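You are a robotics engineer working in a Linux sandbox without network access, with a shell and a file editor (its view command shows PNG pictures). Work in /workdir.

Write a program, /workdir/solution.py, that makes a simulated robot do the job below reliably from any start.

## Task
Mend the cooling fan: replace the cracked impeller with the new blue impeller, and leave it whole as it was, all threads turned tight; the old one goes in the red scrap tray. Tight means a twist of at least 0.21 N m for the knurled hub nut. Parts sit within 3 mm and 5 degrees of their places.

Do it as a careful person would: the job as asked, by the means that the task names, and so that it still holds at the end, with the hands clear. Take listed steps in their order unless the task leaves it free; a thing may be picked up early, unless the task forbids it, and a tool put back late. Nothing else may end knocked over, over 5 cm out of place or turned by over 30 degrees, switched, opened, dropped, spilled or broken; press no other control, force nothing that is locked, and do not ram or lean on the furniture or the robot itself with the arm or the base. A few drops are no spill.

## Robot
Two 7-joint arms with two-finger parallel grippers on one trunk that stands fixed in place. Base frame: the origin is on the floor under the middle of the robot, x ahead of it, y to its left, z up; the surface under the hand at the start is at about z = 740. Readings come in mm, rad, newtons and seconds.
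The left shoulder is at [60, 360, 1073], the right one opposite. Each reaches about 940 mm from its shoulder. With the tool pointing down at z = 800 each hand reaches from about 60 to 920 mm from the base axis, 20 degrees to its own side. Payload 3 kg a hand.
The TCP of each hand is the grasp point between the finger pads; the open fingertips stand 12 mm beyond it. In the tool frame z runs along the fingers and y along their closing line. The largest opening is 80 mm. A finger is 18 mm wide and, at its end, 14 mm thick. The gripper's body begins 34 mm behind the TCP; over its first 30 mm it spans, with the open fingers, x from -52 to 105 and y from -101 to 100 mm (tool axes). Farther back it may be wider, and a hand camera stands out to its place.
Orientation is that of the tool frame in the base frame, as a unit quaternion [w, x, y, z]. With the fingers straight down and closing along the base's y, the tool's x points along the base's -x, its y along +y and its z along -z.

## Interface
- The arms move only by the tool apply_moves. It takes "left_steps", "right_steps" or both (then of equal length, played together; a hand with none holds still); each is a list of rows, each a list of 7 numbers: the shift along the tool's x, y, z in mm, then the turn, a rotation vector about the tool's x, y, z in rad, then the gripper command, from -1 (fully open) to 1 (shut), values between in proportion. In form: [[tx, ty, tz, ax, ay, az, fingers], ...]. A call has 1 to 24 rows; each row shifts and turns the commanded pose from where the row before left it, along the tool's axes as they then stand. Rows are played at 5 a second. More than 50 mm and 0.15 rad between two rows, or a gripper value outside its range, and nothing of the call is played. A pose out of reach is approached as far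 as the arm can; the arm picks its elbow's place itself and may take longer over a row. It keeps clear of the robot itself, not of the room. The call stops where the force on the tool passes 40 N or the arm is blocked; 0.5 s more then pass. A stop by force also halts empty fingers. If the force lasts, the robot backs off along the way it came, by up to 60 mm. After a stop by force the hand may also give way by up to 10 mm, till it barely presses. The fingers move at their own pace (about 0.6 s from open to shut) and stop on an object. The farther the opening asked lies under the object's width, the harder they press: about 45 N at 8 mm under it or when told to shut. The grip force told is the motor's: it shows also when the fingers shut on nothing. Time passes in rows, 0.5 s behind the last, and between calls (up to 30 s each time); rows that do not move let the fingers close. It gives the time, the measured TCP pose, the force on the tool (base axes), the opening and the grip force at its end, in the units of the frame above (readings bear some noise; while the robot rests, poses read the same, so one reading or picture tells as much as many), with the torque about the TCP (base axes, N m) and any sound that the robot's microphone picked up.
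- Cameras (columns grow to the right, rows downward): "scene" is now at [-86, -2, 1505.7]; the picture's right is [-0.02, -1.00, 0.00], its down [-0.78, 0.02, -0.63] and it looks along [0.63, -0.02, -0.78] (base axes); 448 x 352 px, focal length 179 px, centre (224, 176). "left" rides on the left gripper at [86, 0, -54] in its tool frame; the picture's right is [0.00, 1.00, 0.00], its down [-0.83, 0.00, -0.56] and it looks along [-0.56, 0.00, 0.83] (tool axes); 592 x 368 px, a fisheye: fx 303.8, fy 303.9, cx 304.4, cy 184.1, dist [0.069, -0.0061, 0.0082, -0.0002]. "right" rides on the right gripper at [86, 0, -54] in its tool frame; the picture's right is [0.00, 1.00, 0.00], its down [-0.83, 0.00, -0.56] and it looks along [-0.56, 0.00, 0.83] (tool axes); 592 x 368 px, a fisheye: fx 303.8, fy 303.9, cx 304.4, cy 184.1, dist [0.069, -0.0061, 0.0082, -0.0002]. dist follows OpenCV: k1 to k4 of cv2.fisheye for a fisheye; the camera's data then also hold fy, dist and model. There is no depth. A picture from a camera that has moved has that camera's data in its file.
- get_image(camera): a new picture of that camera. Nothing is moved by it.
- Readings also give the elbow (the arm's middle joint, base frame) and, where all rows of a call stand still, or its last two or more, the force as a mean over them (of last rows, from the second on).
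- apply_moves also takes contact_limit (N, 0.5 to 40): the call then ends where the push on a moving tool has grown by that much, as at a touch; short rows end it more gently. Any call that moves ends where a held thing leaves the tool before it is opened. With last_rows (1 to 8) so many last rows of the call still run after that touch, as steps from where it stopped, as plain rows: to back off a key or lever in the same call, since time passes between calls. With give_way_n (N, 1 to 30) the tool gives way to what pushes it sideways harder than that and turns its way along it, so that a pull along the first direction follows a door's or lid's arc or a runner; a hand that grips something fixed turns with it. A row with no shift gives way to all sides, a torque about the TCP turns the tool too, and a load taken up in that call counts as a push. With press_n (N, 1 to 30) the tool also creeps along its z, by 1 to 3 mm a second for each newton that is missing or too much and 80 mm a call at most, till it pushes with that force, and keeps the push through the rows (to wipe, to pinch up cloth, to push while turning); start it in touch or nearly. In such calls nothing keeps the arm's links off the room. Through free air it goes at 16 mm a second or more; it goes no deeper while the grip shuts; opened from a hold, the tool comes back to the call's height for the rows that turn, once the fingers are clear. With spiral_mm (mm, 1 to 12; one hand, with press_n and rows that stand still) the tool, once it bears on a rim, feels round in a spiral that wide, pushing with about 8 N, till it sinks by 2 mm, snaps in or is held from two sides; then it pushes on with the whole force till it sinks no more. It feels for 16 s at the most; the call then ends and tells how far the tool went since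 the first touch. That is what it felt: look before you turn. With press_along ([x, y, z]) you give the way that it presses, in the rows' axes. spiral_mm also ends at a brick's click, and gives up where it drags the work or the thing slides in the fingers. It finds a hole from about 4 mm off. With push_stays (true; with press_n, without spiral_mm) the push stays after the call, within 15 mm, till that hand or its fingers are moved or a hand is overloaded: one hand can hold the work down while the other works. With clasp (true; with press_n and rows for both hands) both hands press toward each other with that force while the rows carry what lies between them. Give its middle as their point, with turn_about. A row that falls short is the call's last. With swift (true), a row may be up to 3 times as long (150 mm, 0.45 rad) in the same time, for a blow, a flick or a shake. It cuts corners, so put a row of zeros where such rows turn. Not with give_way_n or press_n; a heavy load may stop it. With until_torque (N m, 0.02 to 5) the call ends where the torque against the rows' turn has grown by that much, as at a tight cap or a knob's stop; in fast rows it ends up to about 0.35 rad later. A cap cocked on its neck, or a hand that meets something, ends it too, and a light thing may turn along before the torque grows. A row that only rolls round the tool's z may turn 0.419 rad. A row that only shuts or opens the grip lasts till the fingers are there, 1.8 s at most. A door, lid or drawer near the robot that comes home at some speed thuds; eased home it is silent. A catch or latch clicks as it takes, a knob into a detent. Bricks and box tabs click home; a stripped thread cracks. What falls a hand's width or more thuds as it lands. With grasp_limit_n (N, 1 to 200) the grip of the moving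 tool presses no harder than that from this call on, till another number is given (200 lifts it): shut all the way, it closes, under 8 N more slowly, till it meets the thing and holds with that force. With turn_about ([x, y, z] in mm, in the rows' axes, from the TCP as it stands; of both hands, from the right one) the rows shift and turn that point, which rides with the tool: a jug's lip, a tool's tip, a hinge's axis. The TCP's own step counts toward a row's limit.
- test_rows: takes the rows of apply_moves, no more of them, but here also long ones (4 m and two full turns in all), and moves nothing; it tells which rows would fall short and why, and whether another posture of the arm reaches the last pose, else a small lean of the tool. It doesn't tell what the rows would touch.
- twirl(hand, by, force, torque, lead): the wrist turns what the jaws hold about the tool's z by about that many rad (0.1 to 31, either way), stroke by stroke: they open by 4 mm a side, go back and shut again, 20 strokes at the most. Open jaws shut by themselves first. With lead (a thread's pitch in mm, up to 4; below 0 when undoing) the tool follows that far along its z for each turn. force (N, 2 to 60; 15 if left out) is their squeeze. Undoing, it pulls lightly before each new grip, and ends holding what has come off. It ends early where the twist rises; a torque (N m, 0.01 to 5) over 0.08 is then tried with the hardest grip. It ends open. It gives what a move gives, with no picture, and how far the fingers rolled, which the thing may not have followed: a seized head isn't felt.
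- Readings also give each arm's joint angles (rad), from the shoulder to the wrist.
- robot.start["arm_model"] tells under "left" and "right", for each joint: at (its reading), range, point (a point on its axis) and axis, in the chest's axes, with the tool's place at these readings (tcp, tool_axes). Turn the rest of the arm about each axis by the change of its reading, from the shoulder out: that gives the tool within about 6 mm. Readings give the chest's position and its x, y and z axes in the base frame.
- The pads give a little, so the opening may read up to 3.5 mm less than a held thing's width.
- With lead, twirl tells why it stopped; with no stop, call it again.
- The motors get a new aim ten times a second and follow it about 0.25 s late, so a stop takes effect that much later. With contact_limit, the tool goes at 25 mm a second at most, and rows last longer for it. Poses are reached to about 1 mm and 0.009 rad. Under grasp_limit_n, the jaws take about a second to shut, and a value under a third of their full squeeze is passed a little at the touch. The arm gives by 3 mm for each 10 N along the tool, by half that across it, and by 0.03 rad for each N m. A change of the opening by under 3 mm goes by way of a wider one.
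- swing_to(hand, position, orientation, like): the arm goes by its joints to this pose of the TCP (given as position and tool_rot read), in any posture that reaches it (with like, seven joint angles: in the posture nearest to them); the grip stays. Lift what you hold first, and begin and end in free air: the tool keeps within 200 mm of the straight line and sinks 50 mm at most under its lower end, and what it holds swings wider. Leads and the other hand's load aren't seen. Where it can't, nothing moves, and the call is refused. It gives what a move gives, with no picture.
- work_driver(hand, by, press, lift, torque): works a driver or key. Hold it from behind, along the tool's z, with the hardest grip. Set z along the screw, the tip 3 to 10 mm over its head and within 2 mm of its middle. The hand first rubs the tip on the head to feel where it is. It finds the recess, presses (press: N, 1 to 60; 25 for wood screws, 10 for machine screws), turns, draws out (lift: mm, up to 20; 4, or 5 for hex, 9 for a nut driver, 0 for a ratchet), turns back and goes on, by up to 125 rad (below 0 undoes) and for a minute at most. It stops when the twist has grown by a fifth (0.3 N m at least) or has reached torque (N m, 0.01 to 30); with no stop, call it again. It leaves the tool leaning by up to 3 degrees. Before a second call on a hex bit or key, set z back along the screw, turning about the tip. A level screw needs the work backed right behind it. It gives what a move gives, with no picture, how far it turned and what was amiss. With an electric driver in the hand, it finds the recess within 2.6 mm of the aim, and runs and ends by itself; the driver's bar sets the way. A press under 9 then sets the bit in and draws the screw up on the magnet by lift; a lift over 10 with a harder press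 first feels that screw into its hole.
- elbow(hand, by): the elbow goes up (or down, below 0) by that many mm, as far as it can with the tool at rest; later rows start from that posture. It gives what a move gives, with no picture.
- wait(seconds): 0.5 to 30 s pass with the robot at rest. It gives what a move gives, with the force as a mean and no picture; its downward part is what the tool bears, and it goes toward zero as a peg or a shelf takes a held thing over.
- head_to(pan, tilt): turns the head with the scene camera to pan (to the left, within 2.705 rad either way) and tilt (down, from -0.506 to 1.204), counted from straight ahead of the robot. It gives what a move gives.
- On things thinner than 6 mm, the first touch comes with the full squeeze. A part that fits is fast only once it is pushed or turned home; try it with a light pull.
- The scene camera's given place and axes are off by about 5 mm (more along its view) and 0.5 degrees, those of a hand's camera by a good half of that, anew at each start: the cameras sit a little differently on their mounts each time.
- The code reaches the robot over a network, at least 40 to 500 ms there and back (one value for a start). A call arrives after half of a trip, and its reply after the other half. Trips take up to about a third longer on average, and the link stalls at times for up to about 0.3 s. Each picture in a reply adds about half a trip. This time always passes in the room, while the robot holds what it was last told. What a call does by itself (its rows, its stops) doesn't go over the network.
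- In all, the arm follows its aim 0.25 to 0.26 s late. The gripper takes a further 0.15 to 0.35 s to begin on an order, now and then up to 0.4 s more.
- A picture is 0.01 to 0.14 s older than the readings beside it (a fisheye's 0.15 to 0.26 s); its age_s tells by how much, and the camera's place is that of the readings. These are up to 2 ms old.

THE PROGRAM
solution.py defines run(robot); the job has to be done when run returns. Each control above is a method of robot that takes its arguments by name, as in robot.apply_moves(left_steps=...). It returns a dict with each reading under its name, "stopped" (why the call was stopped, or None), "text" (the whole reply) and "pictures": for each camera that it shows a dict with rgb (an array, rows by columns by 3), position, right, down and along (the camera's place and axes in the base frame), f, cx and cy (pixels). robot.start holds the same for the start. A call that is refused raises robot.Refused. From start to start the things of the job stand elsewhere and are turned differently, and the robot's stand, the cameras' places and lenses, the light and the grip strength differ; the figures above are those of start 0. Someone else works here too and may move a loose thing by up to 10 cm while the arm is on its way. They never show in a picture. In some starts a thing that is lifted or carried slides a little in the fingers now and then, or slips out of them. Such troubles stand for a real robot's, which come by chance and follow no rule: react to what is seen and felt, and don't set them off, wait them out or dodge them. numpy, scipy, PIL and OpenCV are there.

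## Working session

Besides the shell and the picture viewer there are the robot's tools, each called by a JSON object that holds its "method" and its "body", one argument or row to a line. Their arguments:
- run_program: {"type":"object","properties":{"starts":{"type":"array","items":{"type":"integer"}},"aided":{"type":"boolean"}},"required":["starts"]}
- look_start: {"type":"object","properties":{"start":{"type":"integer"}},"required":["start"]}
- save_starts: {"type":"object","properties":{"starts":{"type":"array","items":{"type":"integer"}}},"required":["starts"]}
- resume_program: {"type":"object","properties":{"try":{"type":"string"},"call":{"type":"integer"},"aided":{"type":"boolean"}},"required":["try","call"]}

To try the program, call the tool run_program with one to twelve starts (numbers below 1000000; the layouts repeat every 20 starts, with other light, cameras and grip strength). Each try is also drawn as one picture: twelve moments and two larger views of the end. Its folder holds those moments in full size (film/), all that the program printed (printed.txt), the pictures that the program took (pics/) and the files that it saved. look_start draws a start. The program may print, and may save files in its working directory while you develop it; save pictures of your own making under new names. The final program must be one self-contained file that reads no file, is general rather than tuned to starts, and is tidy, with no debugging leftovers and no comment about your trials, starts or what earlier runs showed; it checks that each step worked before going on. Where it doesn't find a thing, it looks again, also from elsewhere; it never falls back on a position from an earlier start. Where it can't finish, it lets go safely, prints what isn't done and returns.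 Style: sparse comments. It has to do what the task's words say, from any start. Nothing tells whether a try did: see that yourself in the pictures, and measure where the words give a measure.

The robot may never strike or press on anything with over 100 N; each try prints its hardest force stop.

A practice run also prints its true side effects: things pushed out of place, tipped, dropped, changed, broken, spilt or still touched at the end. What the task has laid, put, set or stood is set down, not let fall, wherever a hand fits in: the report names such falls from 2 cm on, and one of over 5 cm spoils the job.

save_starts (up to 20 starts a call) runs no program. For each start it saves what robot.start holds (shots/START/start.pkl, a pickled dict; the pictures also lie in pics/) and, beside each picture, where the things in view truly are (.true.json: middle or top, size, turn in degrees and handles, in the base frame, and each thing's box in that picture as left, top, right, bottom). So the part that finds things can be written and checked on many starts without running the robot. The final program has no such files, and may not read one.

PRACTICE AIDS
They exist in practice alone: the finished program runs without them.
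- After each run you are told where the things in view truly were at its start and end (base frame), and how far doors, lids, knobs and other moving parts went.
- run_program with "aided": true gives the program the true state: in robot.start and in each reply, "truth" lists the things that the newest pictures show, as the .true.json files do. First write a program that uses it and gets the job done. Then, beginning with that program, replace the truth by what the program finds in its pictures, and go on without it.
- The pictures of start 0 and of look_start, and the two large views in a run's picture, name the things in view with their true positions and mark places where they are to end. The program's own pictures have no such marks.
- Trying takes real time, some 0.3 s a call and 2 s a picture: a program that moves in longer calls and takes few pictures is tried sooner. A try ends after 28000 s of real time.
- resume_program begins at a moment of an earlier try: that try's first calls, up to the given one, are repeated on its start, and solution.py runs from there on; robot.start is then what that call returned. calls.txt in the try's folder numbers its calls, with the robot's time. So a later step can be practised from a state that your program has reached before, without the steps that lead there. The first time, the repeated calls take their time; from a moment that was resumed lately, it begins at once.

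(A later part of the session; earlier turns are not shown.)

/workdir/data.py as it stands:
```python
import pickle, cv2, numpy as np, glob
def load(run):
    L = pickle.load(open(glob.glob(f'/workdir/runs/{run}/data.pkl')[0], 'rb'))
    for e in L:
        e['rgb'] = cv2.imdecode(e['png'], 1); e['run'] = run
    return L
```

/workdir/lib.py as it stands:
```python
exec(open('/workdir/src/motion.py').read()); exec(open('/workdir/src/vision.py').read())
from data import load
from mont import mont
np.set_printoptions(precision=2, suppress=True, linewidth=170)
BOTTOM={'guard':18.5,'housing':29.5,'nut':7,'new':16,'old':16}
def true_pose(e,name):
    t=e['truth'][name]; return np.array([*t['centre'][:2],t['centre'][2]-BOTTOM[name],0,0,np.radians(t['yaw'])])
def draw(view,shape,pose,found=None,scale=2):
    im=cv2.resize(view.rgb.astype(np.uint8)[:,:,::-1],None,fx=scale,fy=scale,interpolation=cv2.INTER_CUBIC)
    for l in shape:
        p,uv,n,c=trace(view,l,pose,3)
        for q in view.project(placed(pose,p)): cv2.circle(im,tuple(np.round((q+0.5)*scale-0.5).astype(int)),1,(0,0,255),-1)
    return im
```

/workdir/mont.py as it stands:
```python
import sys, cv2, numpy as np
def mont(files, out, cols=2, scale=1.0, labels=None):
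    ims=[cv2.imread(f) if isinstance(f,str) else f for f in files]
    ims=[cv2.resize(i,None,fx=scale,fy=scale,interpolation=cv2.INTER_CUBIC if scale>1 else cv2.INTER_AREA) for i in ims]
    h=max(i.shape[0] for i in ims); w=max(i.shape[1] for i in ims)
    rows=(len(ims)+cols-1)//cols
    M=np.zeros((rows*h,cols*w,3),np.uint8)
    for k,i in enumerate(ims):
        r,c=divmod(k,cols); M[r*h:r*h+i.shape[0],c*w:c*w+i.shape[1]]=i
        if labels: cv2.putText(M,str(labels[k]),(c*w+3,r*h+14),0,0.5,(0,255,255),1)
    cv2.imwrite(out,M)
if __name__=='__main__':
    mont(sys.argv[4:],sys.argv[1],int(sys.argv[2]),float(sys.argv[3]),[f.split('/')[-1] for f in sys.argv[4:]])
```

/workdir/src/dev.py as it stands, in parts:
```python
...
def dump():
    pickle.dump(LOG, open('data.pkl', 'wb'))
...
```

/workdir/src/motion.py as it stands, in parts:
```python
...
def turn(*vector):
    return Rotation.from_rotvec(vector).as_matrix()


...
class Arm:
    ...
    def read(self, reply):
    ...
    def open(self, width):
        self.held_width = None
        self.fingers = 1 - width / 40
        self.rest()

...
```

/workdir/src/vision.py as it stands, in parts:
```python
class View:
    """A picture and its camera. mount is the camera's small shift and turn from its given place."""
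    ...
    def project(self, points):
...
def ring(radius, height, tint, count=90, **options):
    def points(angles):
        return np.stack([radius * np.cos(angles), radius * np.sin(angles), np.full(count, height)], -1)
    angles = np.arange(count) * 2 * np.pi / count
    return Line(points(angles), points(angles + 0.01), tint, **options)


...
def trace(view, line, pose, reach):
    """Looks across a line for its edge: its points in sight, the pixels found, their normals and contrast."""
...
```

View /workdir/v/a.png

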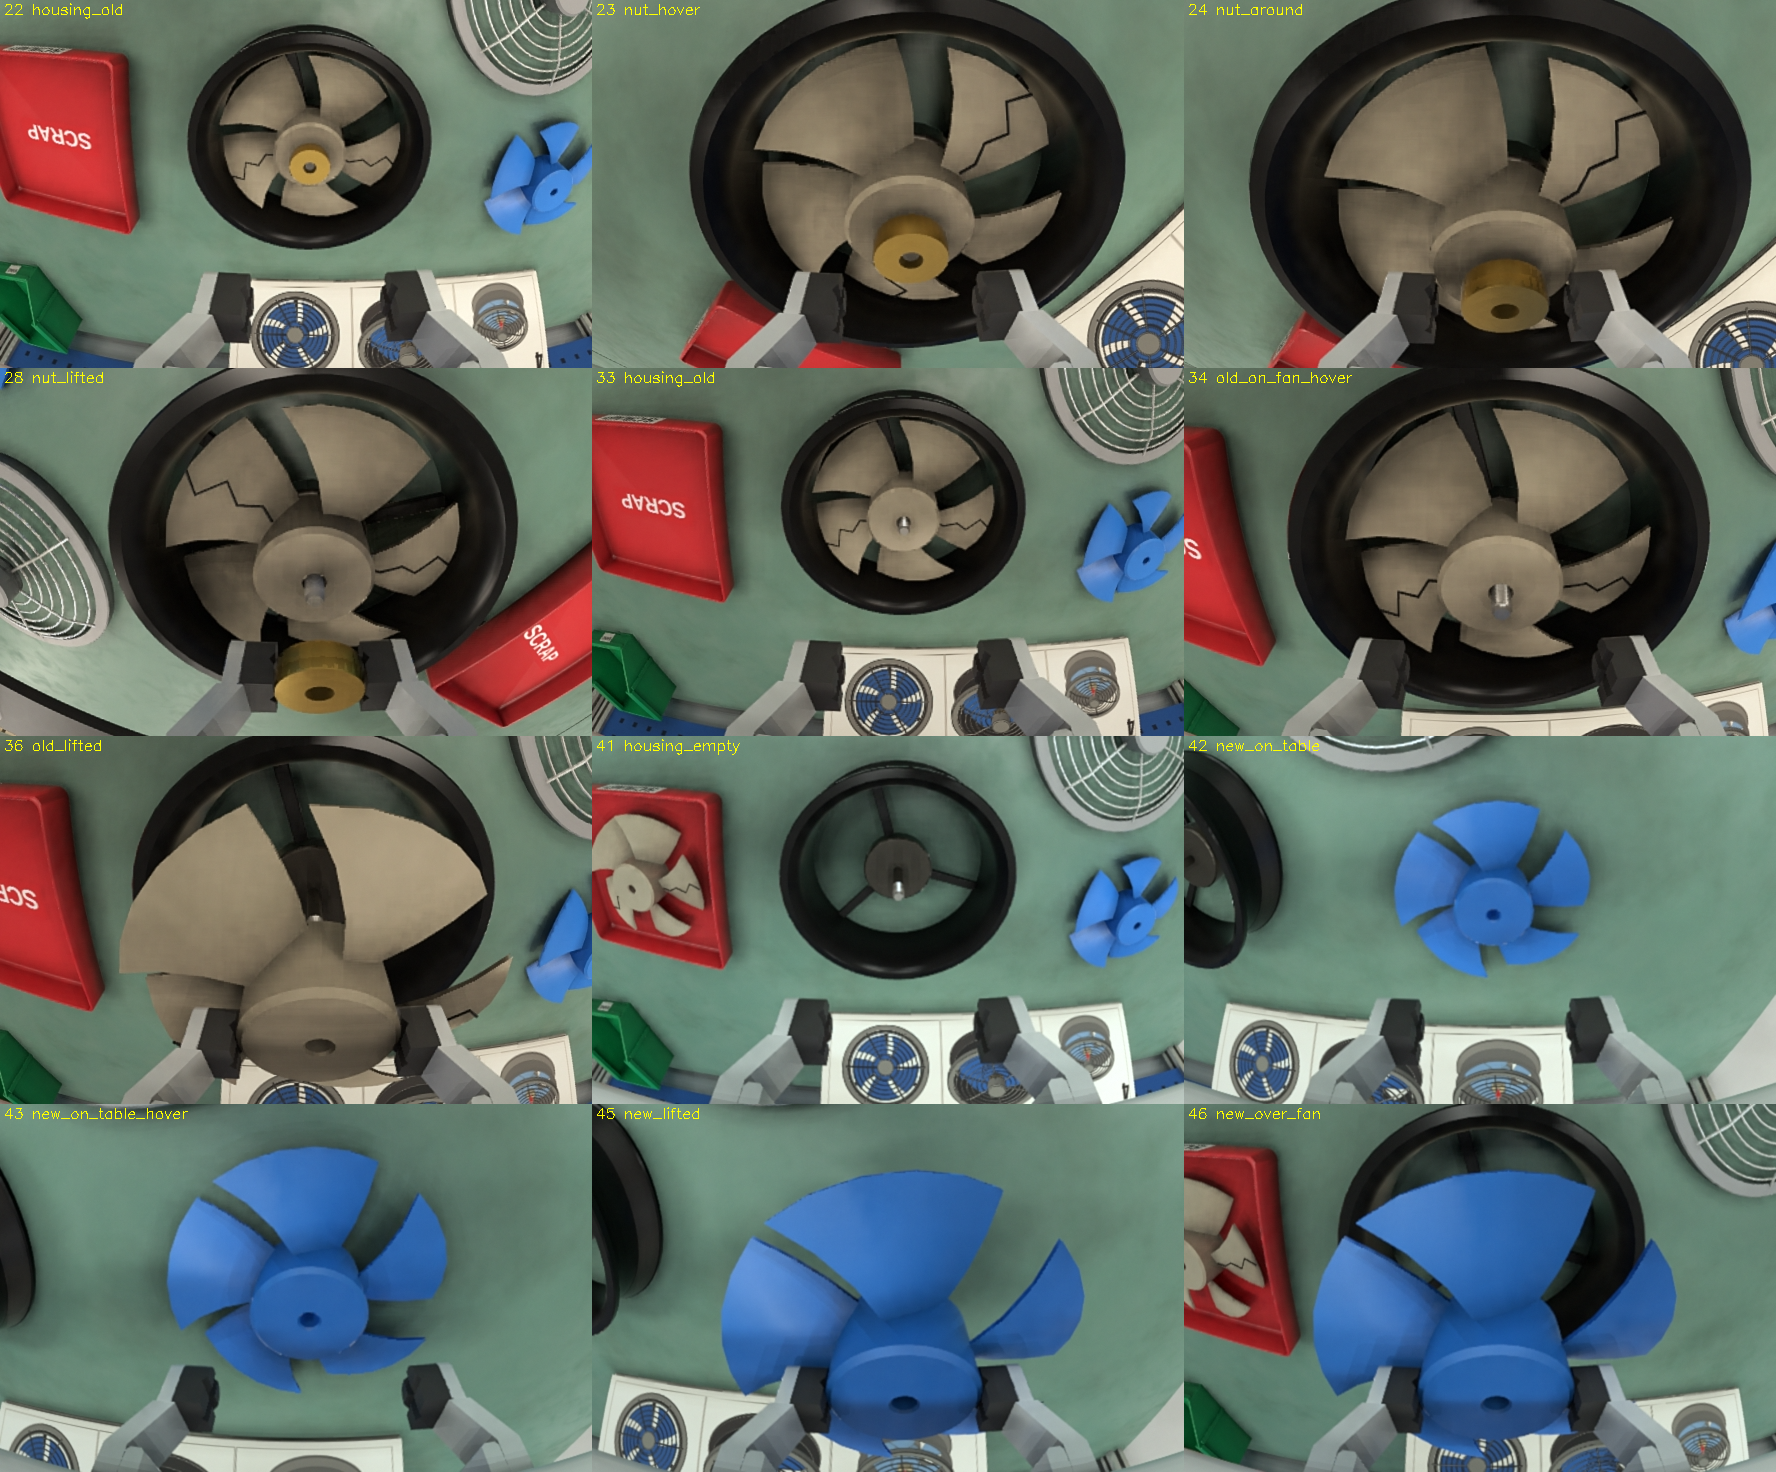

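View /workdir/v/b.png

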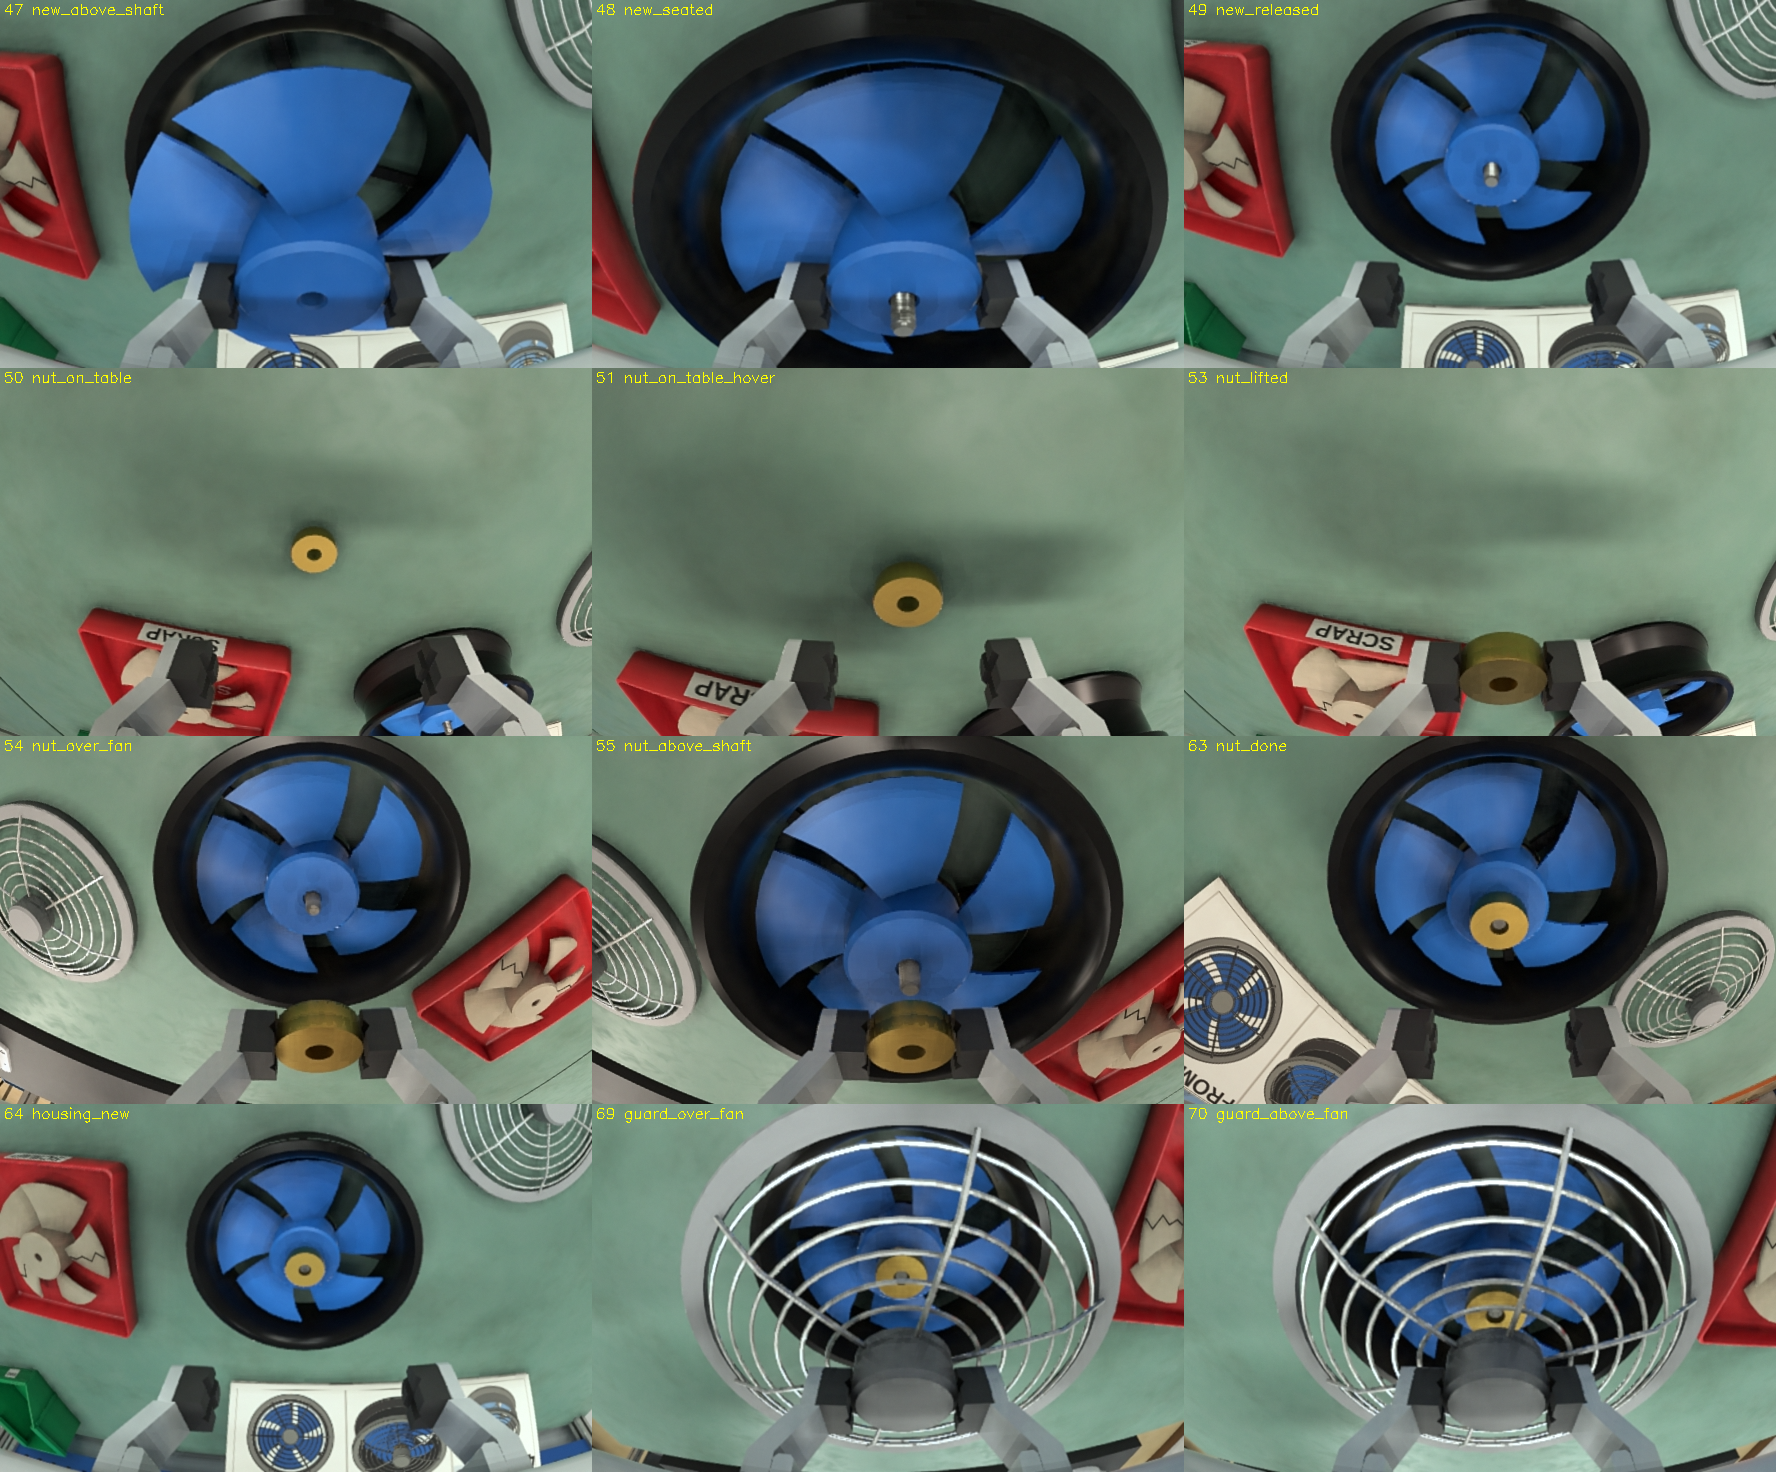

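```bash
cd /workdir; cat > g1.py <<'EOF'
from lib import *
np.set_printoptions(precision=5, suppress=True, linewidth=200)
def tool(e):
    w,x,y,z=e[e['camera']+'_tool_rot']; return np.array(e[e['camera']+'_position']),Rotation.from_quat([x,y,z,w]).as_matrix()
for s in (8,19,2):
    for e in load(f'025_start{s}'):
        if e['label'] in('calib','new','tray'):
            p,R=tool(e); A=np.array([e[k] for k in ('right','down','along')]).T
            print(s,e['camera'],(A.T@(e['position']-p)).round(2),Rotation.from_matrix(R.T@A).as_rotvec(), e['position'], e['along'])
EOF
python g1.py
```

```text
8 left [  0.33 -41.89 -94.45] [-0.4658  -0.46805  1.51984] [400.5 -10.8 978.2] [ 0.5166  0.2256 -0.8259]
8 left [ -1.19 -40.54 -93.96] [-0.46696 -0.46884  1.51891] [464.  110.1 911.3] [ 0.2208 -0.5224 -0.8237]
8 left [ -1.02 -40.64 -94.03] [-0.46813 -0.46982  1.51864] [458.  129.5 979.2] [ 0.2208 -0.5151 -0.8282]
8 left [ -0.06 -39.74 -93.1 ] [-0.46918 -0.46693  1.51884] [595.4  70.5 980.1] [-0.5202 -0.222  -0.8247]
8 left [ -0.18 -39.48 -93.03] [-0.46934 -0.46727  1.51916] [576.7  62.4 911.2] [-0.5137 -0.2222 -0.8287]
8 left [  0.76 -40.4  -93.21] [-0.46743 -0.46637  1.51936] [557.1 -29.6 909.2] [-0.3893  0.4039 -0.8278]
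8 left [  1.19 -40.04 -93.24] [-0.47008 -0.46565  1.5205 ] [568.4 -46.5 980.3] [-0.3812  0.4132 -0.827 ]
8 left [ -0.54 -41.64 -94.51] [-0.46672 -0.46828  1.51872] [456.4 284.5 935.8] [ 0.5494 -0.1123 -0.828 ]
8 left [ -0.33 -41.27 -94.5 ] [-0.4661  -0.46853  1.51985] [474.6 281.2 871.4] [ 0.5535 -0.1061 -0.826 ]
8 left [ -1.38 -40.05 -93.54] [-0.46797 -0.46899  1.51842] [574.3 350.3 868.6] [-0.1024 -0.5512 -0.8281]
8 left [  0.55 -39.43 -93.17] [-0.47068 -0.46739  1.52023] [644.2 248.4 868.4] [-0.5586  0.1075 -0.8224]
8 left [  0.44 -39.63 -93.12] [-0.46855 -0.46779  1.51978] [662.8 246.1 934.8] [-0.5517  0.0998 -0.828 ]
8 right [ -1.03 -41.85 -94.04] [-0.46764 -0.46668  1.51845] [ 443.2 -251.2  982.7] [ 0.5421  0.1509 -0.8266]
19 left [  0.67 -40.34 -92.92] [-0.46662 -0.46764  1.52242] [676.5  27.  979.8] [ 0.4347  0.3529 -0.8286]
19 left [  0.5  -41.46 -94.05] [-0.46784 -0.46892  1.52177] [702.9 162.6 909.1] [ 0.3542 -0.4326 -0.8291]
19 left [  0.43 -41.34 -93.92] [-0.46552 -0.46622  1.5208 ] [691.3 177.9 979.9] [ 0.3544 -0.4368 -0.8267]
19 left [ -1.14 -41.27 -93.89] [-0.46672 -0.47013  1.5204 ] [840.7 161.9 980.3] [-0.4417 -0.3532 -0.8247]
19 left [ -0.98 -40.96 -93.76] [-0.46797 -0.46817  1.52089] [824.1 149.2 907.5] [-0.4334 -0.3537 -0.8288]
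19 left [ -0.84 -40.05 -93.39] [-0.46908 -0.4699   1.5206 ] [831.7  50.  911.1] [-0.4811  0.2875 -0.8282]
19 left [ -1.05 -39.91 -93.04] [-0.46933 -0.46909  1.52056] [851.1  39.5 980.4] [-0.488   0.287  -0.8243]
19 left [  0.75 -40.58 -93.78] [-0.46638 -0.4684   1.52257] [579.1 329.8 932.9] [ 0.5556 -0.0372 -0.8306]
19 left [  1.13 -40.75 -93.82] [-0.46578 -0.46704  1.52198] [598.6 332.7 872. ] [ 0.5579 -0.0365 -0.829 ]
19 left [ -0.3  -41.51 -94.26] [-0.46695 -0.46871  1.51961] [688.6 412.6 868.9] [-0.028  -0.5569 -0.8301]
19 left [ -1.12 -40.29 -93.37] [-0.46673 -0.4697   1.52034] [771.4 321.6 868.9] [-0.5669  0.0292 -0.8233]
19 left [ -1.26 -40.72 -93.56] [-0.46748 -0.47007  1.52072] [792.8 318.7 936.5] [-0.5641  0.029  -0.8252]
19 right [  0.9  -41.46 -93.97] [-0.46677 -0.4661   1.5215 ] [ 618.3 -216.2  984. ] [ 0.5448  0.1308 -0.8284]
2 left [  0.58 -41.09 -93.88] [-0.46743 -0.46747  1.519  ] [553.5  59.5 981. ] [ 0.4411  0.3491 -0.8267]
2 left [ -0.82 -41.09 -93.61] [-0.46561 -0.4679   1.52084] [586.9 196.1 907. ] [ 0.3424 -0.4437 -0.8282]
2 left [ -0.61 -40.96 -93.98] [-0.46739 -0.46872  1.52041] [574.5 211.7 979.7] [ 0.3422 -0.4437 -0.8282]
2 left [ -0.34 -40.26 -93.11] [-0.46761 -0.46785  1.52008] [722.5 191.  980.9] [-0.4389 -0.343  -0.8305]
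2 left [ -0.27 -40.13 -93.2 ] [-0.47007 -0.46743  1.51769] [707.5 179.5 910.1] [-0.4437 -0.3516 -0.8243]
2 left [  0.62 -39.97 -93.19] [-0.46865 -0.46884  1.52023] [712.1  82.6 908.1] [-0.4774  0.2987 -0.8264]
2 left [  0.11 -40.23 -93.12] [-0.46807 -0.46654  1.51978] [731.1  70.3 978.7] [-0.4808  0.2951 -0.8257]
2 left [  0.   -41.34 -93.93] [-0.46706 -0.46797  1.51927] [489.9 372.3 934.6] [ 0.5653  0.0119 -0.8248]
2 left [ -0.07 -41.35 -93.92] [-0.46879 -0.46753  1.51965] [508.1 372.6 870.4] [ 0.5641  0.0155 -0.8255]
2 left [ -0.76 -40.54 -93.64] [-0.46967 -0.46835  1.5193 ] [594.1 463.4 868.4] [ 0.0136 -0.5587 -0.8292]
2 left [  0.34 -39.96 -93.08] [-0.46659 -0.46737  1.5192 ] [683.2 378.9 869. ] [-0.5628 -0.0238 -0.8263]
2 left [ -0.05 -39.88 -93.05] [-0.46864 -0.46586  1.52078] [700.7 377.5 934.8] [-0.5566 -0.011  -0.8307]
2 right [ -0.41 -41.4  -93.85] [-0.46858 -0.46667  1.51943] [ 535.6 -180.8  984. ] [ 0.5273  0.1989 -0.8261]
```

```bash
cd /workdir; cat > g2.py <<'EOF'
from lib import *
import pickle
GREY=(0.5,-1,0.5); LIGHT=(1/3,)*3
RIM=[ring(90.5,9.1,GREY,behind=[(90.5,0),(86,-46)])]
WIRES=[ring(r,z,LIGHT,wire=True,behind=[(19,37),(19,28)]) for r,z in ((28,19.6),(37.5,19.4),(47,19.2),(56.5,18.9),(66,16.2),(75.5,12.05))]
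def gather(v,shape,pose,reach):
    P=[];U=[];N=[]
    for l in shape:
        p,uv,n,c=trace(v,l,pose,reach); k=c>0.4*np.percentile(c,75); P.append(p[k]);U.append(uv[k]);N.append(n[k])
    return map(np.concatenate,(P,U,N))
def tool(e):
    w,x,y,z=e[e['camera']+'_tool_rot']; return np.array(e[e['camera']+'_position']),Rotation.from_quat([x,y,z,w]).as_matrix()
NOM=turn(-0.4679,-0.4679,1.5198); LEV=np.array([0,-40.7,-93.6])
def variant(e,mode):
    e=dict(e); p,R=tool(e); A=np.array([e[k] for k in ('right','down','along')]).T
    if mode=='c': A=R@NOM
    if mode in 'bc': e['position']=p+A@LEV
    e['right'],e['down'],e['along']=A.T
    return e
for s in (1,2,5,7,8,11,14,19):
  L=load(f'025_start{s}')
  for mode in 'abc':
    es=[variant(e,mode) for e in L if e['label']=='calib']; views=[View(e) for e in es]
    x=np.r_[np.zeros(6),es[0]['truth']['guard']['centre'][:2],789]
    for shape,reach in ((RIM,25),(RIM,10),(RIM+WIRES,5),(RIM+WIRES,3),(RIM+WIRES,2)):
        m=[]
        for v in views: v.mount=x[:6]; m.append(list(gather(v,shape,np.r_[x[6:8],789,0,0,0],reach)))
        def res(x):
            out=[]
            for v,(p,uv,n) in zip(views,m):
                v.mount=x[:6]; out.append(((v.project(p+[x[6],x[7],789])-uv)*n).sum(1))
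            r=np.concatenate(out); sc=max(reach/6,0.4)
            return np.r_[np.sign(r)*np.sqrt(np.log1p((r/sc)**2))*0.3,x[:3]/3,x[3:6]/0.005]
        o=least_squares(res,x,x_scale='jac'); x=o.x
    out=[]
    for v in views:
            v.mount=x[:6]; d=np.r_[x[6:8],789]
            for reach in (5,2):
                p,uv,n=gather(v,RIM+WIRES,np.r_[d,0,0,0],reach); r=least_squares(lambda d:((v.project(p+d)-uv)*n).sum(1),d,loss='cauchy',f_scale=0.4); d=r.x
            out.append(d-np.r_[x[6:8],789])
    print(s,mode,x[:3],np.degrees(x[3:6]),x[6:8]-es[0]['truth']['guard']['centre'][:2],'cost',round(o.cost,1),'std',np.std(out,axis=0))
EOF
python g2.py; python - <<'EOF'
import json,glob
print(open('/workdir/shots/8/'+[f for f in __import__('os').listdir('/workdir/shots/8')][0]).name)
print(glob.glob('/workdir/shots/8/**',recursive=True))
EOF
```

```text
1 a [-0.65 -0.11 -2.01] [-0.13  0.82  0.27] [ 0.92 -0.33] cost 75.3 std [0.12 0.11 0.28]
1 b [-0.56 -0.09 -1.98] [-0.17  0.83  0.27] [ 0.15 -0.6 ] cost 49.5 std [0.05 0.1  0.1 ]
1 c [-1.01  0.06 -1.98] [-0.11  0.99  0.14] [-0.04 -0.53] cost 57.3 std [0.11 0.09 0.12]
2 a [-3.55 -0.95 -5.29] [ 0.01  0.09 -0.33] [-0.84 -0.24] cost 53.5 std [0.09 0.13 0.18]
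2 b [-3.13 -0.76 -5.24] [ 0.05 -0.04 -0.12] [-0.08 -0.2 ] cost 42.2 std [0.11 0.05 0.19]
2 c [-3.1  -0.73 -5.25] [ 0.07 -0.05 -0.1 ] [-0.03 -0.15] cost 44.8 std [0.12 0.07 0.18]
5 a [-2.55  0.23  2.8 ] [-0.34 -0.03 -0.12] [0.45 1.38] cost 46.8 std [0.06 0.11 0.09]
5 b [-2.52  0.18  2.95] [-0.41 -0.03 -0.05] [0.23 0.51] cost 49.2 std [0.08 0.09 0.11]
5 c [-2.9   0.31  2.92] [-0.33  0.1  -0.17] [0.08 0.49] cost 57.6 std [0.08 0.12 0.14]
7 a [-0.77 -1.32 -3.41] [-0.2   0.22 -0.2 ] [0.91 0.84] cost 52.0 std [0.07 0.12 0.16]
7 b [-0.68 -0.91 -3.19] [-0.04  0.2  -0.21] [-0.03  0.11] cost 50.0 std [0.13 0.07 0.14]
7 c [-0.5  -0.72 -3.21] [ 0.03  0.14 -0.13] [-0.08  0.11] cost 48.9 std [0.1  0.1  0.16]
8 a [3.36 0.1  3.07] [-0.49 -0.21 -0.01] [-1.48  0.05] cost 61.9 std [0.12 0.11 0.15]
8 b [2.31 0.34 2.93] [-0.44  0.14 -0.35] [-0.37  0.38] cost 71.1 std [0.12 0.16 0.15]
8 c [2.06 0.17 2.9 ] [-0.48  0.22 -0.43] [-0.32  0.56] cost 70.6 std [0.17 0.13 0.15]
11 a [-1.87  3.81  6.23] [-0.16  0.39  0.08] [-0.92  1.13] cost 62.9 std [0.12 0.09 0.17]
11 b [-1.27  3.12  6.54] [-0.12  0.24  0.28] [-0.14  0.11] cost 56.8 std [0.1  0.13 0.14]
11 c [-1.41  3.2   6.55] [-0.09  0.3   0.22] [-0.18  0.12] cost 65.5 std [0.07 0.19 0.16]
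14 a [-1.53  0.07 -1.27] [-0.09 -0.05 -0.26] [-0.82  0.08] cost 57.6 std [0.16 0.05 0.18]
14 b [-1.66  0.12 -0.99] [-0.02 -0.03 -0.29] [0.52 0.26] cost 56.8 std [0.16 0.1  0.15]
14 c [-1.81  0.12 -1.  ] [-0.03  0.01 -0.37] [0.56 0.31] cost 53.2 std [0.14 0.11 0.13]
19 a [ 0.37 -3.27 -1.33] [-0.3   0.48 -0.12] [-0.64  1.42] cost 60.6 std [0.13 0.1  0.29]
19 b [ 0.93 -3.1  -1.33] [-0.27  0.27  0.11] [-0.48  0.36] cost 44.0 std [0.08 0.05 0.18]
19 c [ 1.19 -3.05 -1.32] [-0.25  0.18  0.18] [-0.37  0.31] cost 46.0 std [0.06 0.12 0.15]
/workdir/shots/8/start.pkl
['/workdir/shots/8/', '/workdir/shots/8/start.pkl', '/workdir/shots/8/pics', '/workdir/shots/8/pics/000_scene.png', '/workdir/shots/8/pics/000_left.json', '/workdir/shots/8/pics/000_left.png', '/workdir/shots/8/pics/000_scene.json', '/workdir/shots/8/pics/000_scene.true.json', '/workdir/shots/8/pics/000_right.true.json', '/workdir/shots/8/pics/000_right.png', '/workdir/shots/8/pics/000_left.true.json', '/workdir/shots/8/pics/000_right.json']
```

```bash
cd /workdir; cat > src/vision.py <<'EOF'


class View:
    """A picture with its camera. mount is the camera's shift from the given origin and its turn, in its own axes."""

    def __init__(self, picture, origin, mount):
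        self.lens, self.origin, self.mount = picture, origin, mount
        self.axes = np.array([picture[key] for key in ("right", "down", "along")]).T
        self.rgb = np.asarray(picture["rgb"], np.float32)

    def eye(self):
        return self.origin + self.axes @ self.mount[:3]

    def project(self, points):
        x, y, z = np.moveaxis((points - self.eye()) @ (self.axes @ turn(*self.mount[3:])), -1, 0)
        lens = self.lens
        if lens.get("model") == "fisheye":
            off_axis = np.hypot(x, y) + 1e-9
            angle = np.arctan2(off_axis, z)
            scale = angle * np.polyval([*lens["dist"][::-1], 1], np.minimum(angle, 1.4) ** 2) / off_axis
        else:
            scale = 1 / np.maximum(z, 1e-3)
        return np.stack([lens["cx"] + lens["f"] * x * scale, lens["cy"] + lens.get("fy", lens["f"]) * y * scale], -1)

    def sample(self, pixels):
        return cv2.remap(self.rgb, pixels.astype(np.float32), None, cv2.INTER_LINEAR, borderMode=cv2.BORDER_REPLICATE)

    def shows(self, pixels, margin=2):
        return ((pixels > margin) & (pixels < np.array(self.rgb.shape[1::-1]) - 1 - margin)).all(-1)


class Line:
    """A curve on a part. Its tint is stronger to its left, seen from above, or on it for a wire.

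    behind lists the discs (radius, height) that may hide it."""

    def __init__(self, curve, count, tint, copies=1, wire=False, behind=()):
        def points(share):
            radius, angle, height = np.broadcast_arrays(*curve(np.tile(share, copies)))
            angle = angle + np.repeat(np.arange(copies), count) * 2 * np.pi / copies
            return np.stack([radius * np.cos(angle), radius * np.sin(angle), height], -1)
        share = (np.arange(count) + 0.5) / count
        self.points, self.ahead = points(share), points(share + 0.002)
        self.tint, self.wire, self.behind = np.array(tint), wire, behind


def ring(radius, height, tint, count=90, **options):
    return Line(lambda share: (radius, 2 * np.pi * share, height), count, tint, **options)


def attitude(pose):
    return turn(pose[3], pose[4], 0) @ turn(0, 0, pose[5])


def placed(pose, points):
    return points @ attitude(pose).T + pose[:3]


def trace(view, line, pose, reach):
    """Looks across a line for its edge: its points in sight, the pixels found, their normals and contrast."""
    points = line.points
    pixels = view.project(placed(pose, points))
    along = view.project(placed(pose, line.ahead)) - pixels
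    along /= np.linalg.norm(along, axis=1, keepdims=True) + 1e-9
    keep = view.shows(pixels, 5)
    eye = (view.eye() - pose[:3]) @ attitude(pose)
    for radius, height in line.behind:
        crossing = eye + (points - eye) * ((height - eye[2]) / (points[:, 2:] - eye[2]))
        keep &= np.hypot(*crossing[:, :2].T) > radius
    points, pixels, along = points[keep], pixels[keep], along[keep]
    normals = along[:, ::-1] * [-1, 1]
    if not len(points):
        return points, pixels, normals, np.zeros(0)
    steps = np.arange(-reach - 6, reach + 6.1, 0.5)
    across = pixels[:, None] + steps[:, None] * normals[:, None]
    profile = sum(view.sample(across + side * along[:, None]) for side in (-1.2, 0, 1.2)) @ line.tint / 3
    if line.wire:
        response = gaussian_filter1d(profile, 2, axis=1) - gaussian_filter1d(profile, 6, axis=1)
    else:
        response = -6 * gaussian_filter1d(profile, 2, axis=1, order=1)
    best = 12 + np.argmax((response * np.exp(-0.5 * (steps / reach / 1.2) ** 2))[:, 12:-12], axis=1)
    rows = np.arange(len(best))
    best += np.argmax(response[rows[:, None], best[:, None] + [-1, 0, 1]], axis=1) - 1
    before, peak, after = (response[rows, best + k] for k in (-1, 0, 1))
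    offset = steps[best] + 0.25 * (before - after) / np.minimum(before - 2 * peak + after, -1e-6)
    contrast = np.where((peak >= before) & (peak >= after), peak, 0)
    return points, pixels + offset[:, None] * normals, normals, contrast


def edges(view, shape, pose, reach):
    """The clear edges near a shape's lines, and how many were looked for."""
    found, tried = [], 0
    for line in shape:
        *columns, contrast = trace(view, line, pose, reach)
        clear = contrast > max(0.4 * np.percentile([0, *contrast], 75), 2.5)
        found.append([column[clear] for column in columns])
        tried += len(contrast)
    return [np.concatenate(column) for column in zip(*found)], tried


def fit(views, shape, pose, slack, reaches, calibrate=False):
    """Lays a shape onto its edges; tells its pose and the share of its lines that was found.

    slack tells how far each number of the pose may be off. calibrate also mends the views' common mount."""
    mount = views[0].mount
    guess = np.r_[pose, mount]
    slack = np.r_[slack, np.repeat([3.0, 0.006], 3) * calibrate]
    free = slack > 0

    def misses(change):
        state = guess.copy()
        state[free] += change * slack[free]
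        pose[:], mount[:] = state[:6], state[6:]
        return np.concatenate([((view.project(placed(pose, points)) - pixels) * normals).sum(1)
                               for view, (points, pixels, normals) in zip(views, found)])

    def cost(change):
        miss = misses(change) / max(reach / 6, 0.4)
        return np.r_[0.3 * np.sign(miss) * np.sqrt(np.log1p(miss ** 2)), change]

    pose, change = np.array(pose, float), np.zeros(free.sum())
    for reach in reaches:
        found, tried = zip(*(edges(view, shape, pose, reach) for view in views))
        change = least_squares(cost, change, x_scale="jac", max_nfev=12).x
        miss = misses(change)
    return pose, (abs(miss) < 1.2).sum() / max(sum(tried), 40)
EOF
cat > lib.py <<'EOF'
exec(open('/workdir/src/motion.py').read()); exec(open('/workdir/src/vision.py').read())
import os, pickle
if os.path.exists('/workdir/src/parts.py'): exec(open('/workdir/src/parts.py').read())
from data import load
from mont import mont
np.set_printoptions(precision=2, suppress=True, linewidth=170)
BOTTOM={'guard':18.5,'housing':29.5,'nut':7,'new':16,'old':16,'tray':14}
LEV=np.array([0,-40.7,-93.6,0,0,0])
def true_pose(e,name):
    t=e['truth'][name]; return np.array([*t['centre'][:2],np.mean(t['foot_top_z'])-BOTTOM[name],0,0,np.radians(t['yaw'])])
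def tool(e):
    w,x,y,z=e[e['camera']+'_tool_rot']; return np.array(e[e['camera']+'_position']),Rotation.from_quat([x,y,z,w]).as_matrix()
def view(e,mount=None):
    if e['camera']=='scene': return View(e,np.array(e['position']),np.zeros(6))
    return View(e,np.array(e[e['camera']+'_position']),LEV.copy() if mount is None else mount)
def draw(view,shape,pose,found=None,scale=2):
    im=cv2.resize(view.rgb.astype(np.uint8)[:,:,::-1],None,fx=scale,fy=scale,interpolation=cv2.INTER_CUBIC)
    for l in shape:
        p,uv,n,c=trace(view,l,pose,3)
        for q in view.project(placed(pose,p)): cv2.circle(im,tuple(np.round((q+0.5)*scale-0.5).astype(int)),1,(0,0,255),-1)
    return im
def ortho(v,c,z,half=80,step=0.25,yaw=0):
    g=np.arange(-half,half,step); X,Y=np.meshgrid(g,-g); P=np.stack([X,Y,0*X],-1)@turn(0,0,yaw).T+[c[0],c[1],z]
    return v.sample(v.project(P)).astype(np.uint8)[:,:,::-1].copy()
EOF
cat > g3.py <<'EOF'
from lib import *
import time
GREY=(0.5,-1,0.5); LIGHT=(1/3,)*3
RIM=[ring(90.5,9.1,GREY,behind=[(90.5,0),(86,-46)])]
WIRES=[ring(r,z,LIGHT,wire=True,behind=[(19,37),(19,28)]) for r,z in ((28,19.6),(37.5,19.4),(47,19.2),(56.5,18.9),(66,16.2),(75.5,12.05))]
M={}
for run in ['025_start%d'%s for s in (1,2,5,7,8,11,14,19)]+['023_start3','023_start13']:
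  L=load(run)
  for cam in ('left','right'):
    es=[e for e in L if e['label']=='calib' and e['camera']==cam]
    if not es: continue
    m=LEV.copy(); vs=[view(e,m) for e in es]; p=true_pose(es[0],'guard'); p[2]=789; t=time.time()
    p1,q=fit(vs,RIM,p,[20,20,0,0,0,0],(25,10),True); p1,q=fit(vs,RIM+WIRES,p1,[20,20,0,0,0,0],(5,3,2),True)
    print(run,cam,m[:3]-LEV[:3],np.degrees(m[3:]),p1[:2]-p[:2],round(q,2),round(time.time()-t,2)); M[run,cam]=m
pickle.dump(M,open('mounts.pkl','wb'))
L=load('025_start8'); es=[e for e in L if e['label']=='new']; ims=[]
for e in es[:4]:
    p=true_pose(e,'new'); im=ortho(view(e,M['025_start8','left']),p,756,yaw=p[5])
    for r in (26,40,55,68.5): cv2.circle(im,(320,320),int(r*4),(0,0,255),1)
    for a in range(0,360,18): cv2.line(im,(320,320),(int(320+300*np.cos(np.radians(a))),int(320-300*np.sin(np.radians(a)))),(0,255,255) if a%72==0 else (255,255,255),1)
    ims.append(im); print((view(e,M['025_start8','left']).eye()-p[:3])@attitude(p))
mont(ims,'v/a.png',2)
EOF
python g3.py
```

```text
025_start1 left [-0.61 -0.08 -1.98] [-0.17  0.84  0.26] [ 0.15 -0.6 ] 0.87 0.53
025_start2 left [-3.17 -0.74 -5.24] [ 0.06 -0.03 -0.15] [-0.08 -0.2 ] 0.86 0.3
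025_start5 left [-2.52  0.17  2.95] [-0.41 -0.03 -0.06] [0.23 0.51] 0.88 0.36
025_start7 right [-0.73 -0.92 -3.19] [-0.04  0.22 -0.26] [-0.04  0.11] 0.88 0.33
025_start8 left [2.21 0.33 2.94] [-0.44  0.17 -0.43] [-0.37  0.39] 0.85 0.4
025_start11 right [-1.25  3.11  6.55] [-0.12  0.23  0.3 ] [-0.14  0.11] 0.86 0.36
025_start14 right [-1.72  0.13 -0.99] [-0.02 -0.01 -0.34] [0.52 0.26] 0.85 0.34
025_start19 left [ 0.9  -3.1  -1.33] [-0.27  0.28  0.09] [-0.48  0.36] 0.89 0.36
023_start3 left [-3.2   2.08 -1.1 ] [0.15 0.48 0.  ] [0.46 0.16] 0.83 0.42
023_start3 right [-3.2   0.55  5.65] [-0.06 -0.45  0.76] [0.47 0.32] 0.87 0.33
023_start13 left [0.73 0.25 4.01] [-0.07  0.01  0.31] [-0.02 -0.36] 0.87 0.53
023_start13 right [-2.04 -1.56 -0.04] [-0.23 -0.09  0.5 ] [ 0.06 -0.21] 0.76 0.55
[101.6  -18.03 193.31]
[ 83.65 -15.24 128.72]
[-13.66 -83.84 126.04]
[-82.83  15.23 125.79]
```

View /workdir/v/a.png

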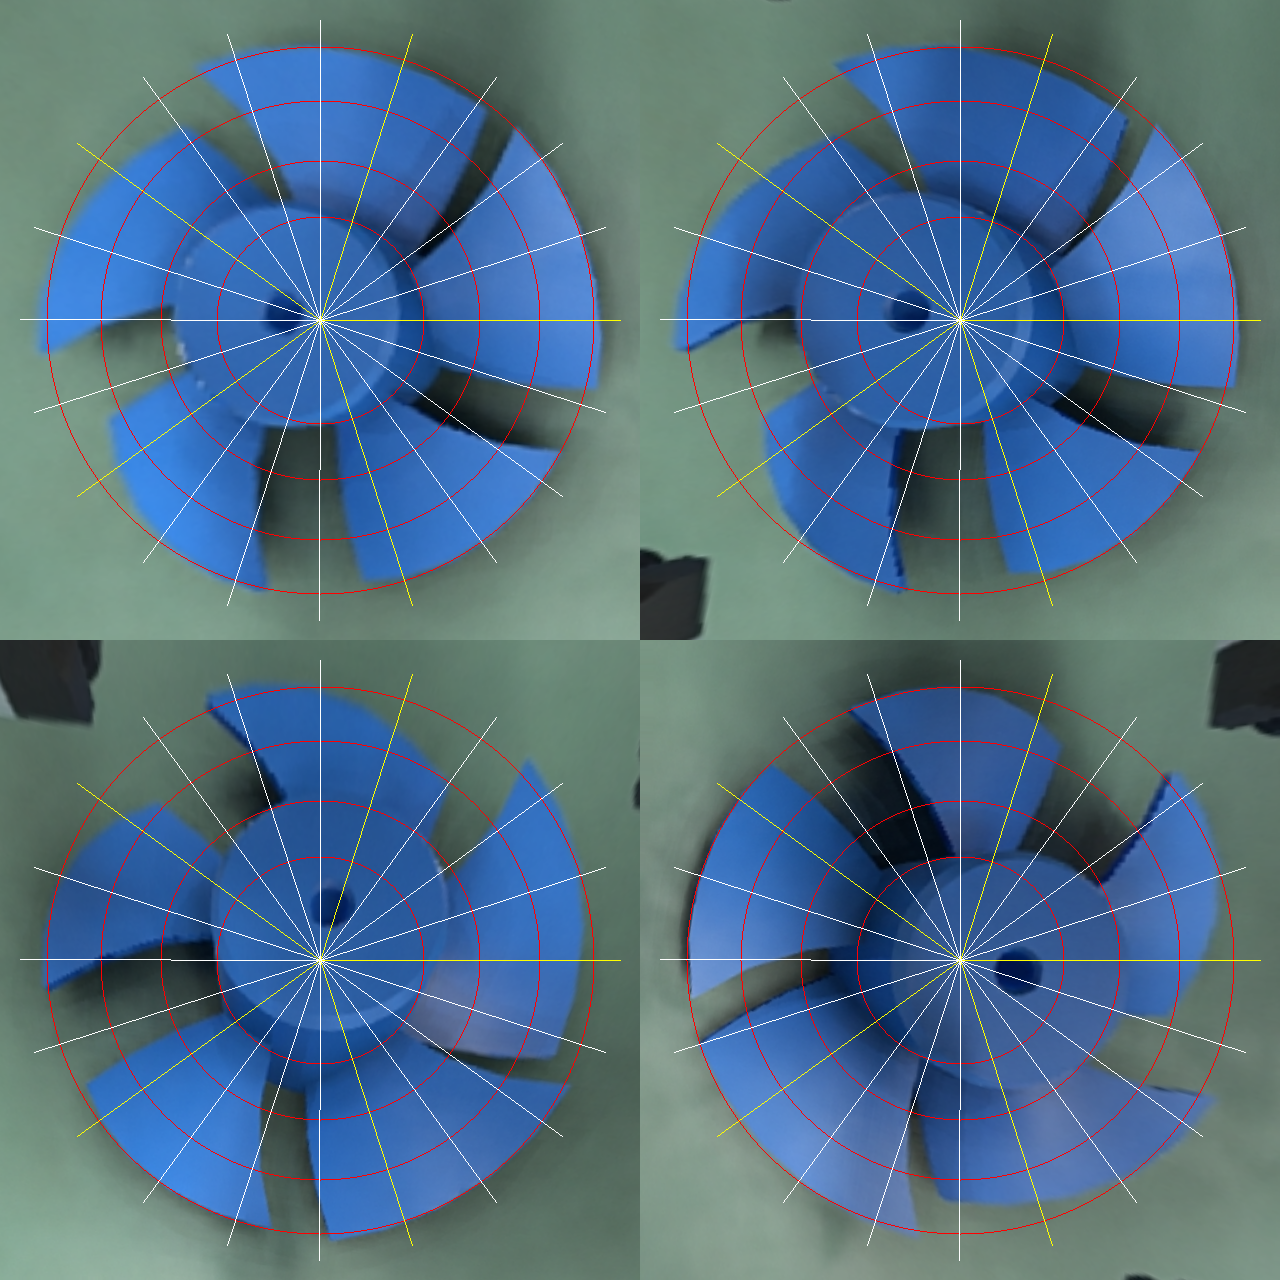

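```bash
cd /workdir; cat > g4.py <<'EOF'
from lib import *
M=pickle.load(open('mounts.pkl','rb'))
BLUE=(-0.5,-0.5,1); 
def shape(q):
    R,a0,a1,z0,z1,b0,c0,d0,b1,c1,d1,rb,zb=q
    o=dict(copies=5,behind=[(26,32)])
    return [Line(lambda s:(R,np.radians(a0+(a1-a0)*s),z0+(z1-z0)*s),14,BLUE,**o),
      Line(lambda s:(R-30*(1-s),np.radians(a0+b0*(1-s)+c0*s*(1-s)),z0+d0*(1-s)),7,BLUE,**o),
      Line(lambda s:(R-30*s,np.radians(a1+b1*s+c1*s*(1-s)),z1+d1*s),7,BLUE,**o),
      ring(rb,zb,(0,-0.5,-0.5),24)]
q=np.array([68.5,-14,43,6,20,-8,0,0,-10,0,0,4.4,32.])
sets=[]
for s in (1,2,5,8,19):
    run=f'025_start{s}'; es=[e for e in load(run) if e['label']=='new']
    if es and abs(true_pose(es[0],'new')-true_pose(es[-1],'new')).max()>2: es=es[1:]
    sets.append([[view(e,M[run,'left']) for e in es],true_pose(es[-1],'new'),true_pose(es[-1],'new')])
for reach in (12,8,5,3,2,2):
    S=shape(q); obs=[]
    for k,(vs,p,_) in enumerate(sets):
        for v in vs:
            for j,l in enumerate(S):
                pts,uv,n,c=trace(v,l,p,reach if j<3 else min(reach,4)); good=c>0.4*np.percentile(c,75)
                idx=[int(np.argmin(np.linalg.norm(l.points-x,axis=1))) for x in pts[good]]
                obs.append((k,v,j,idx,uv[good],n[good]))
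    def res(x,split=False):
        S=shape(x[:13]); out=[]
        for k,v,j,idx,uv,n in obs:
            p=sets[k][2].copy(); p[[0,1,5]]+=x[13+3*k:16+3*k]*[1,1,0.01]
            out.append(((v.project(placed(p,S[j].points[idx]))-uv)*n).sum(1))
        if split: return [np.median(abs(np.concatenate([o for o,b in zip(out,obs) if b[2]==j]))) for j in range(4)]
        return np.r_[np.concatenate(out),x[13:]*0.5]
    x=least_squares(res,np.r_[q,np.zeros(3*len(sets))],loss='cauchy',f_scale=max(reach/6,0.4),max_nfev=15).x; q=x[:13]
    for k,st in enumerate(sets): st[1]=st[2].copy(); st[1][[0,1,5]]+=x[13+3*k:16+3*k]*[1,1,0.01]
    print(reach,q,np.array(res(x,True)))
print(x[13:].reshape(-1,3))
mont([draw(v,shape(q),sets[3][1])[50:650,200:1000] for v in sets[3][0][:4]],'v/a.png',2)
EOF
python g4.py
```

```text
12 [ 68.59 -14.98  43.31   5.33  19.94  -7.25   0.54  -3.11 -11.97   1.62  -3.02   4.6   31.46] [0.6  0.57 0.53 0.52]
8 [ 68.58 -14.98  43.23   5.21  19.97  -7.3    0.72  -2.93 -11.93   1.71  -3.02   4.62  31.51] [0.6  0.53 0.56 0.47]
5 [ 68.55 -14.9   43.13   5.21  19.96  -7.37   0.63  -2.87 -11.82   1.83  -2.98   4.67  31.61] [0.59 0.5  0.54 0.48]
3 [ 68.52 -14.77  43.05   5.28  19.92  -7.51   0.64  -2.87 -11.73   1.93  -2.88   4.76  31.77] [0.57 0.5  0.51 0.46]
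2 [ 68.52 -14.62  42.82   5.09  20.33  -7.64   0.33  -2.54 -11.54   2.35  -3.42   4.82  31.87] [0.56 0.42 0.54 0.41]
2 [ 68.52 -14.68  42.71   4.87  20.54  -7.58   0.37  -2.24 -11.43   2.51  -3.67   4.84  31.89] [0.55 0.38 0.55 0.4 ]
[[ 0.7   0.02 -0.43]
 [ 0.19 -0.25  0.12]
 [-0.04 -0.26 -1.02]
 [-0.31 -0.02  0.6 ]
 [ 0.22 -0.38  0.24]]
```

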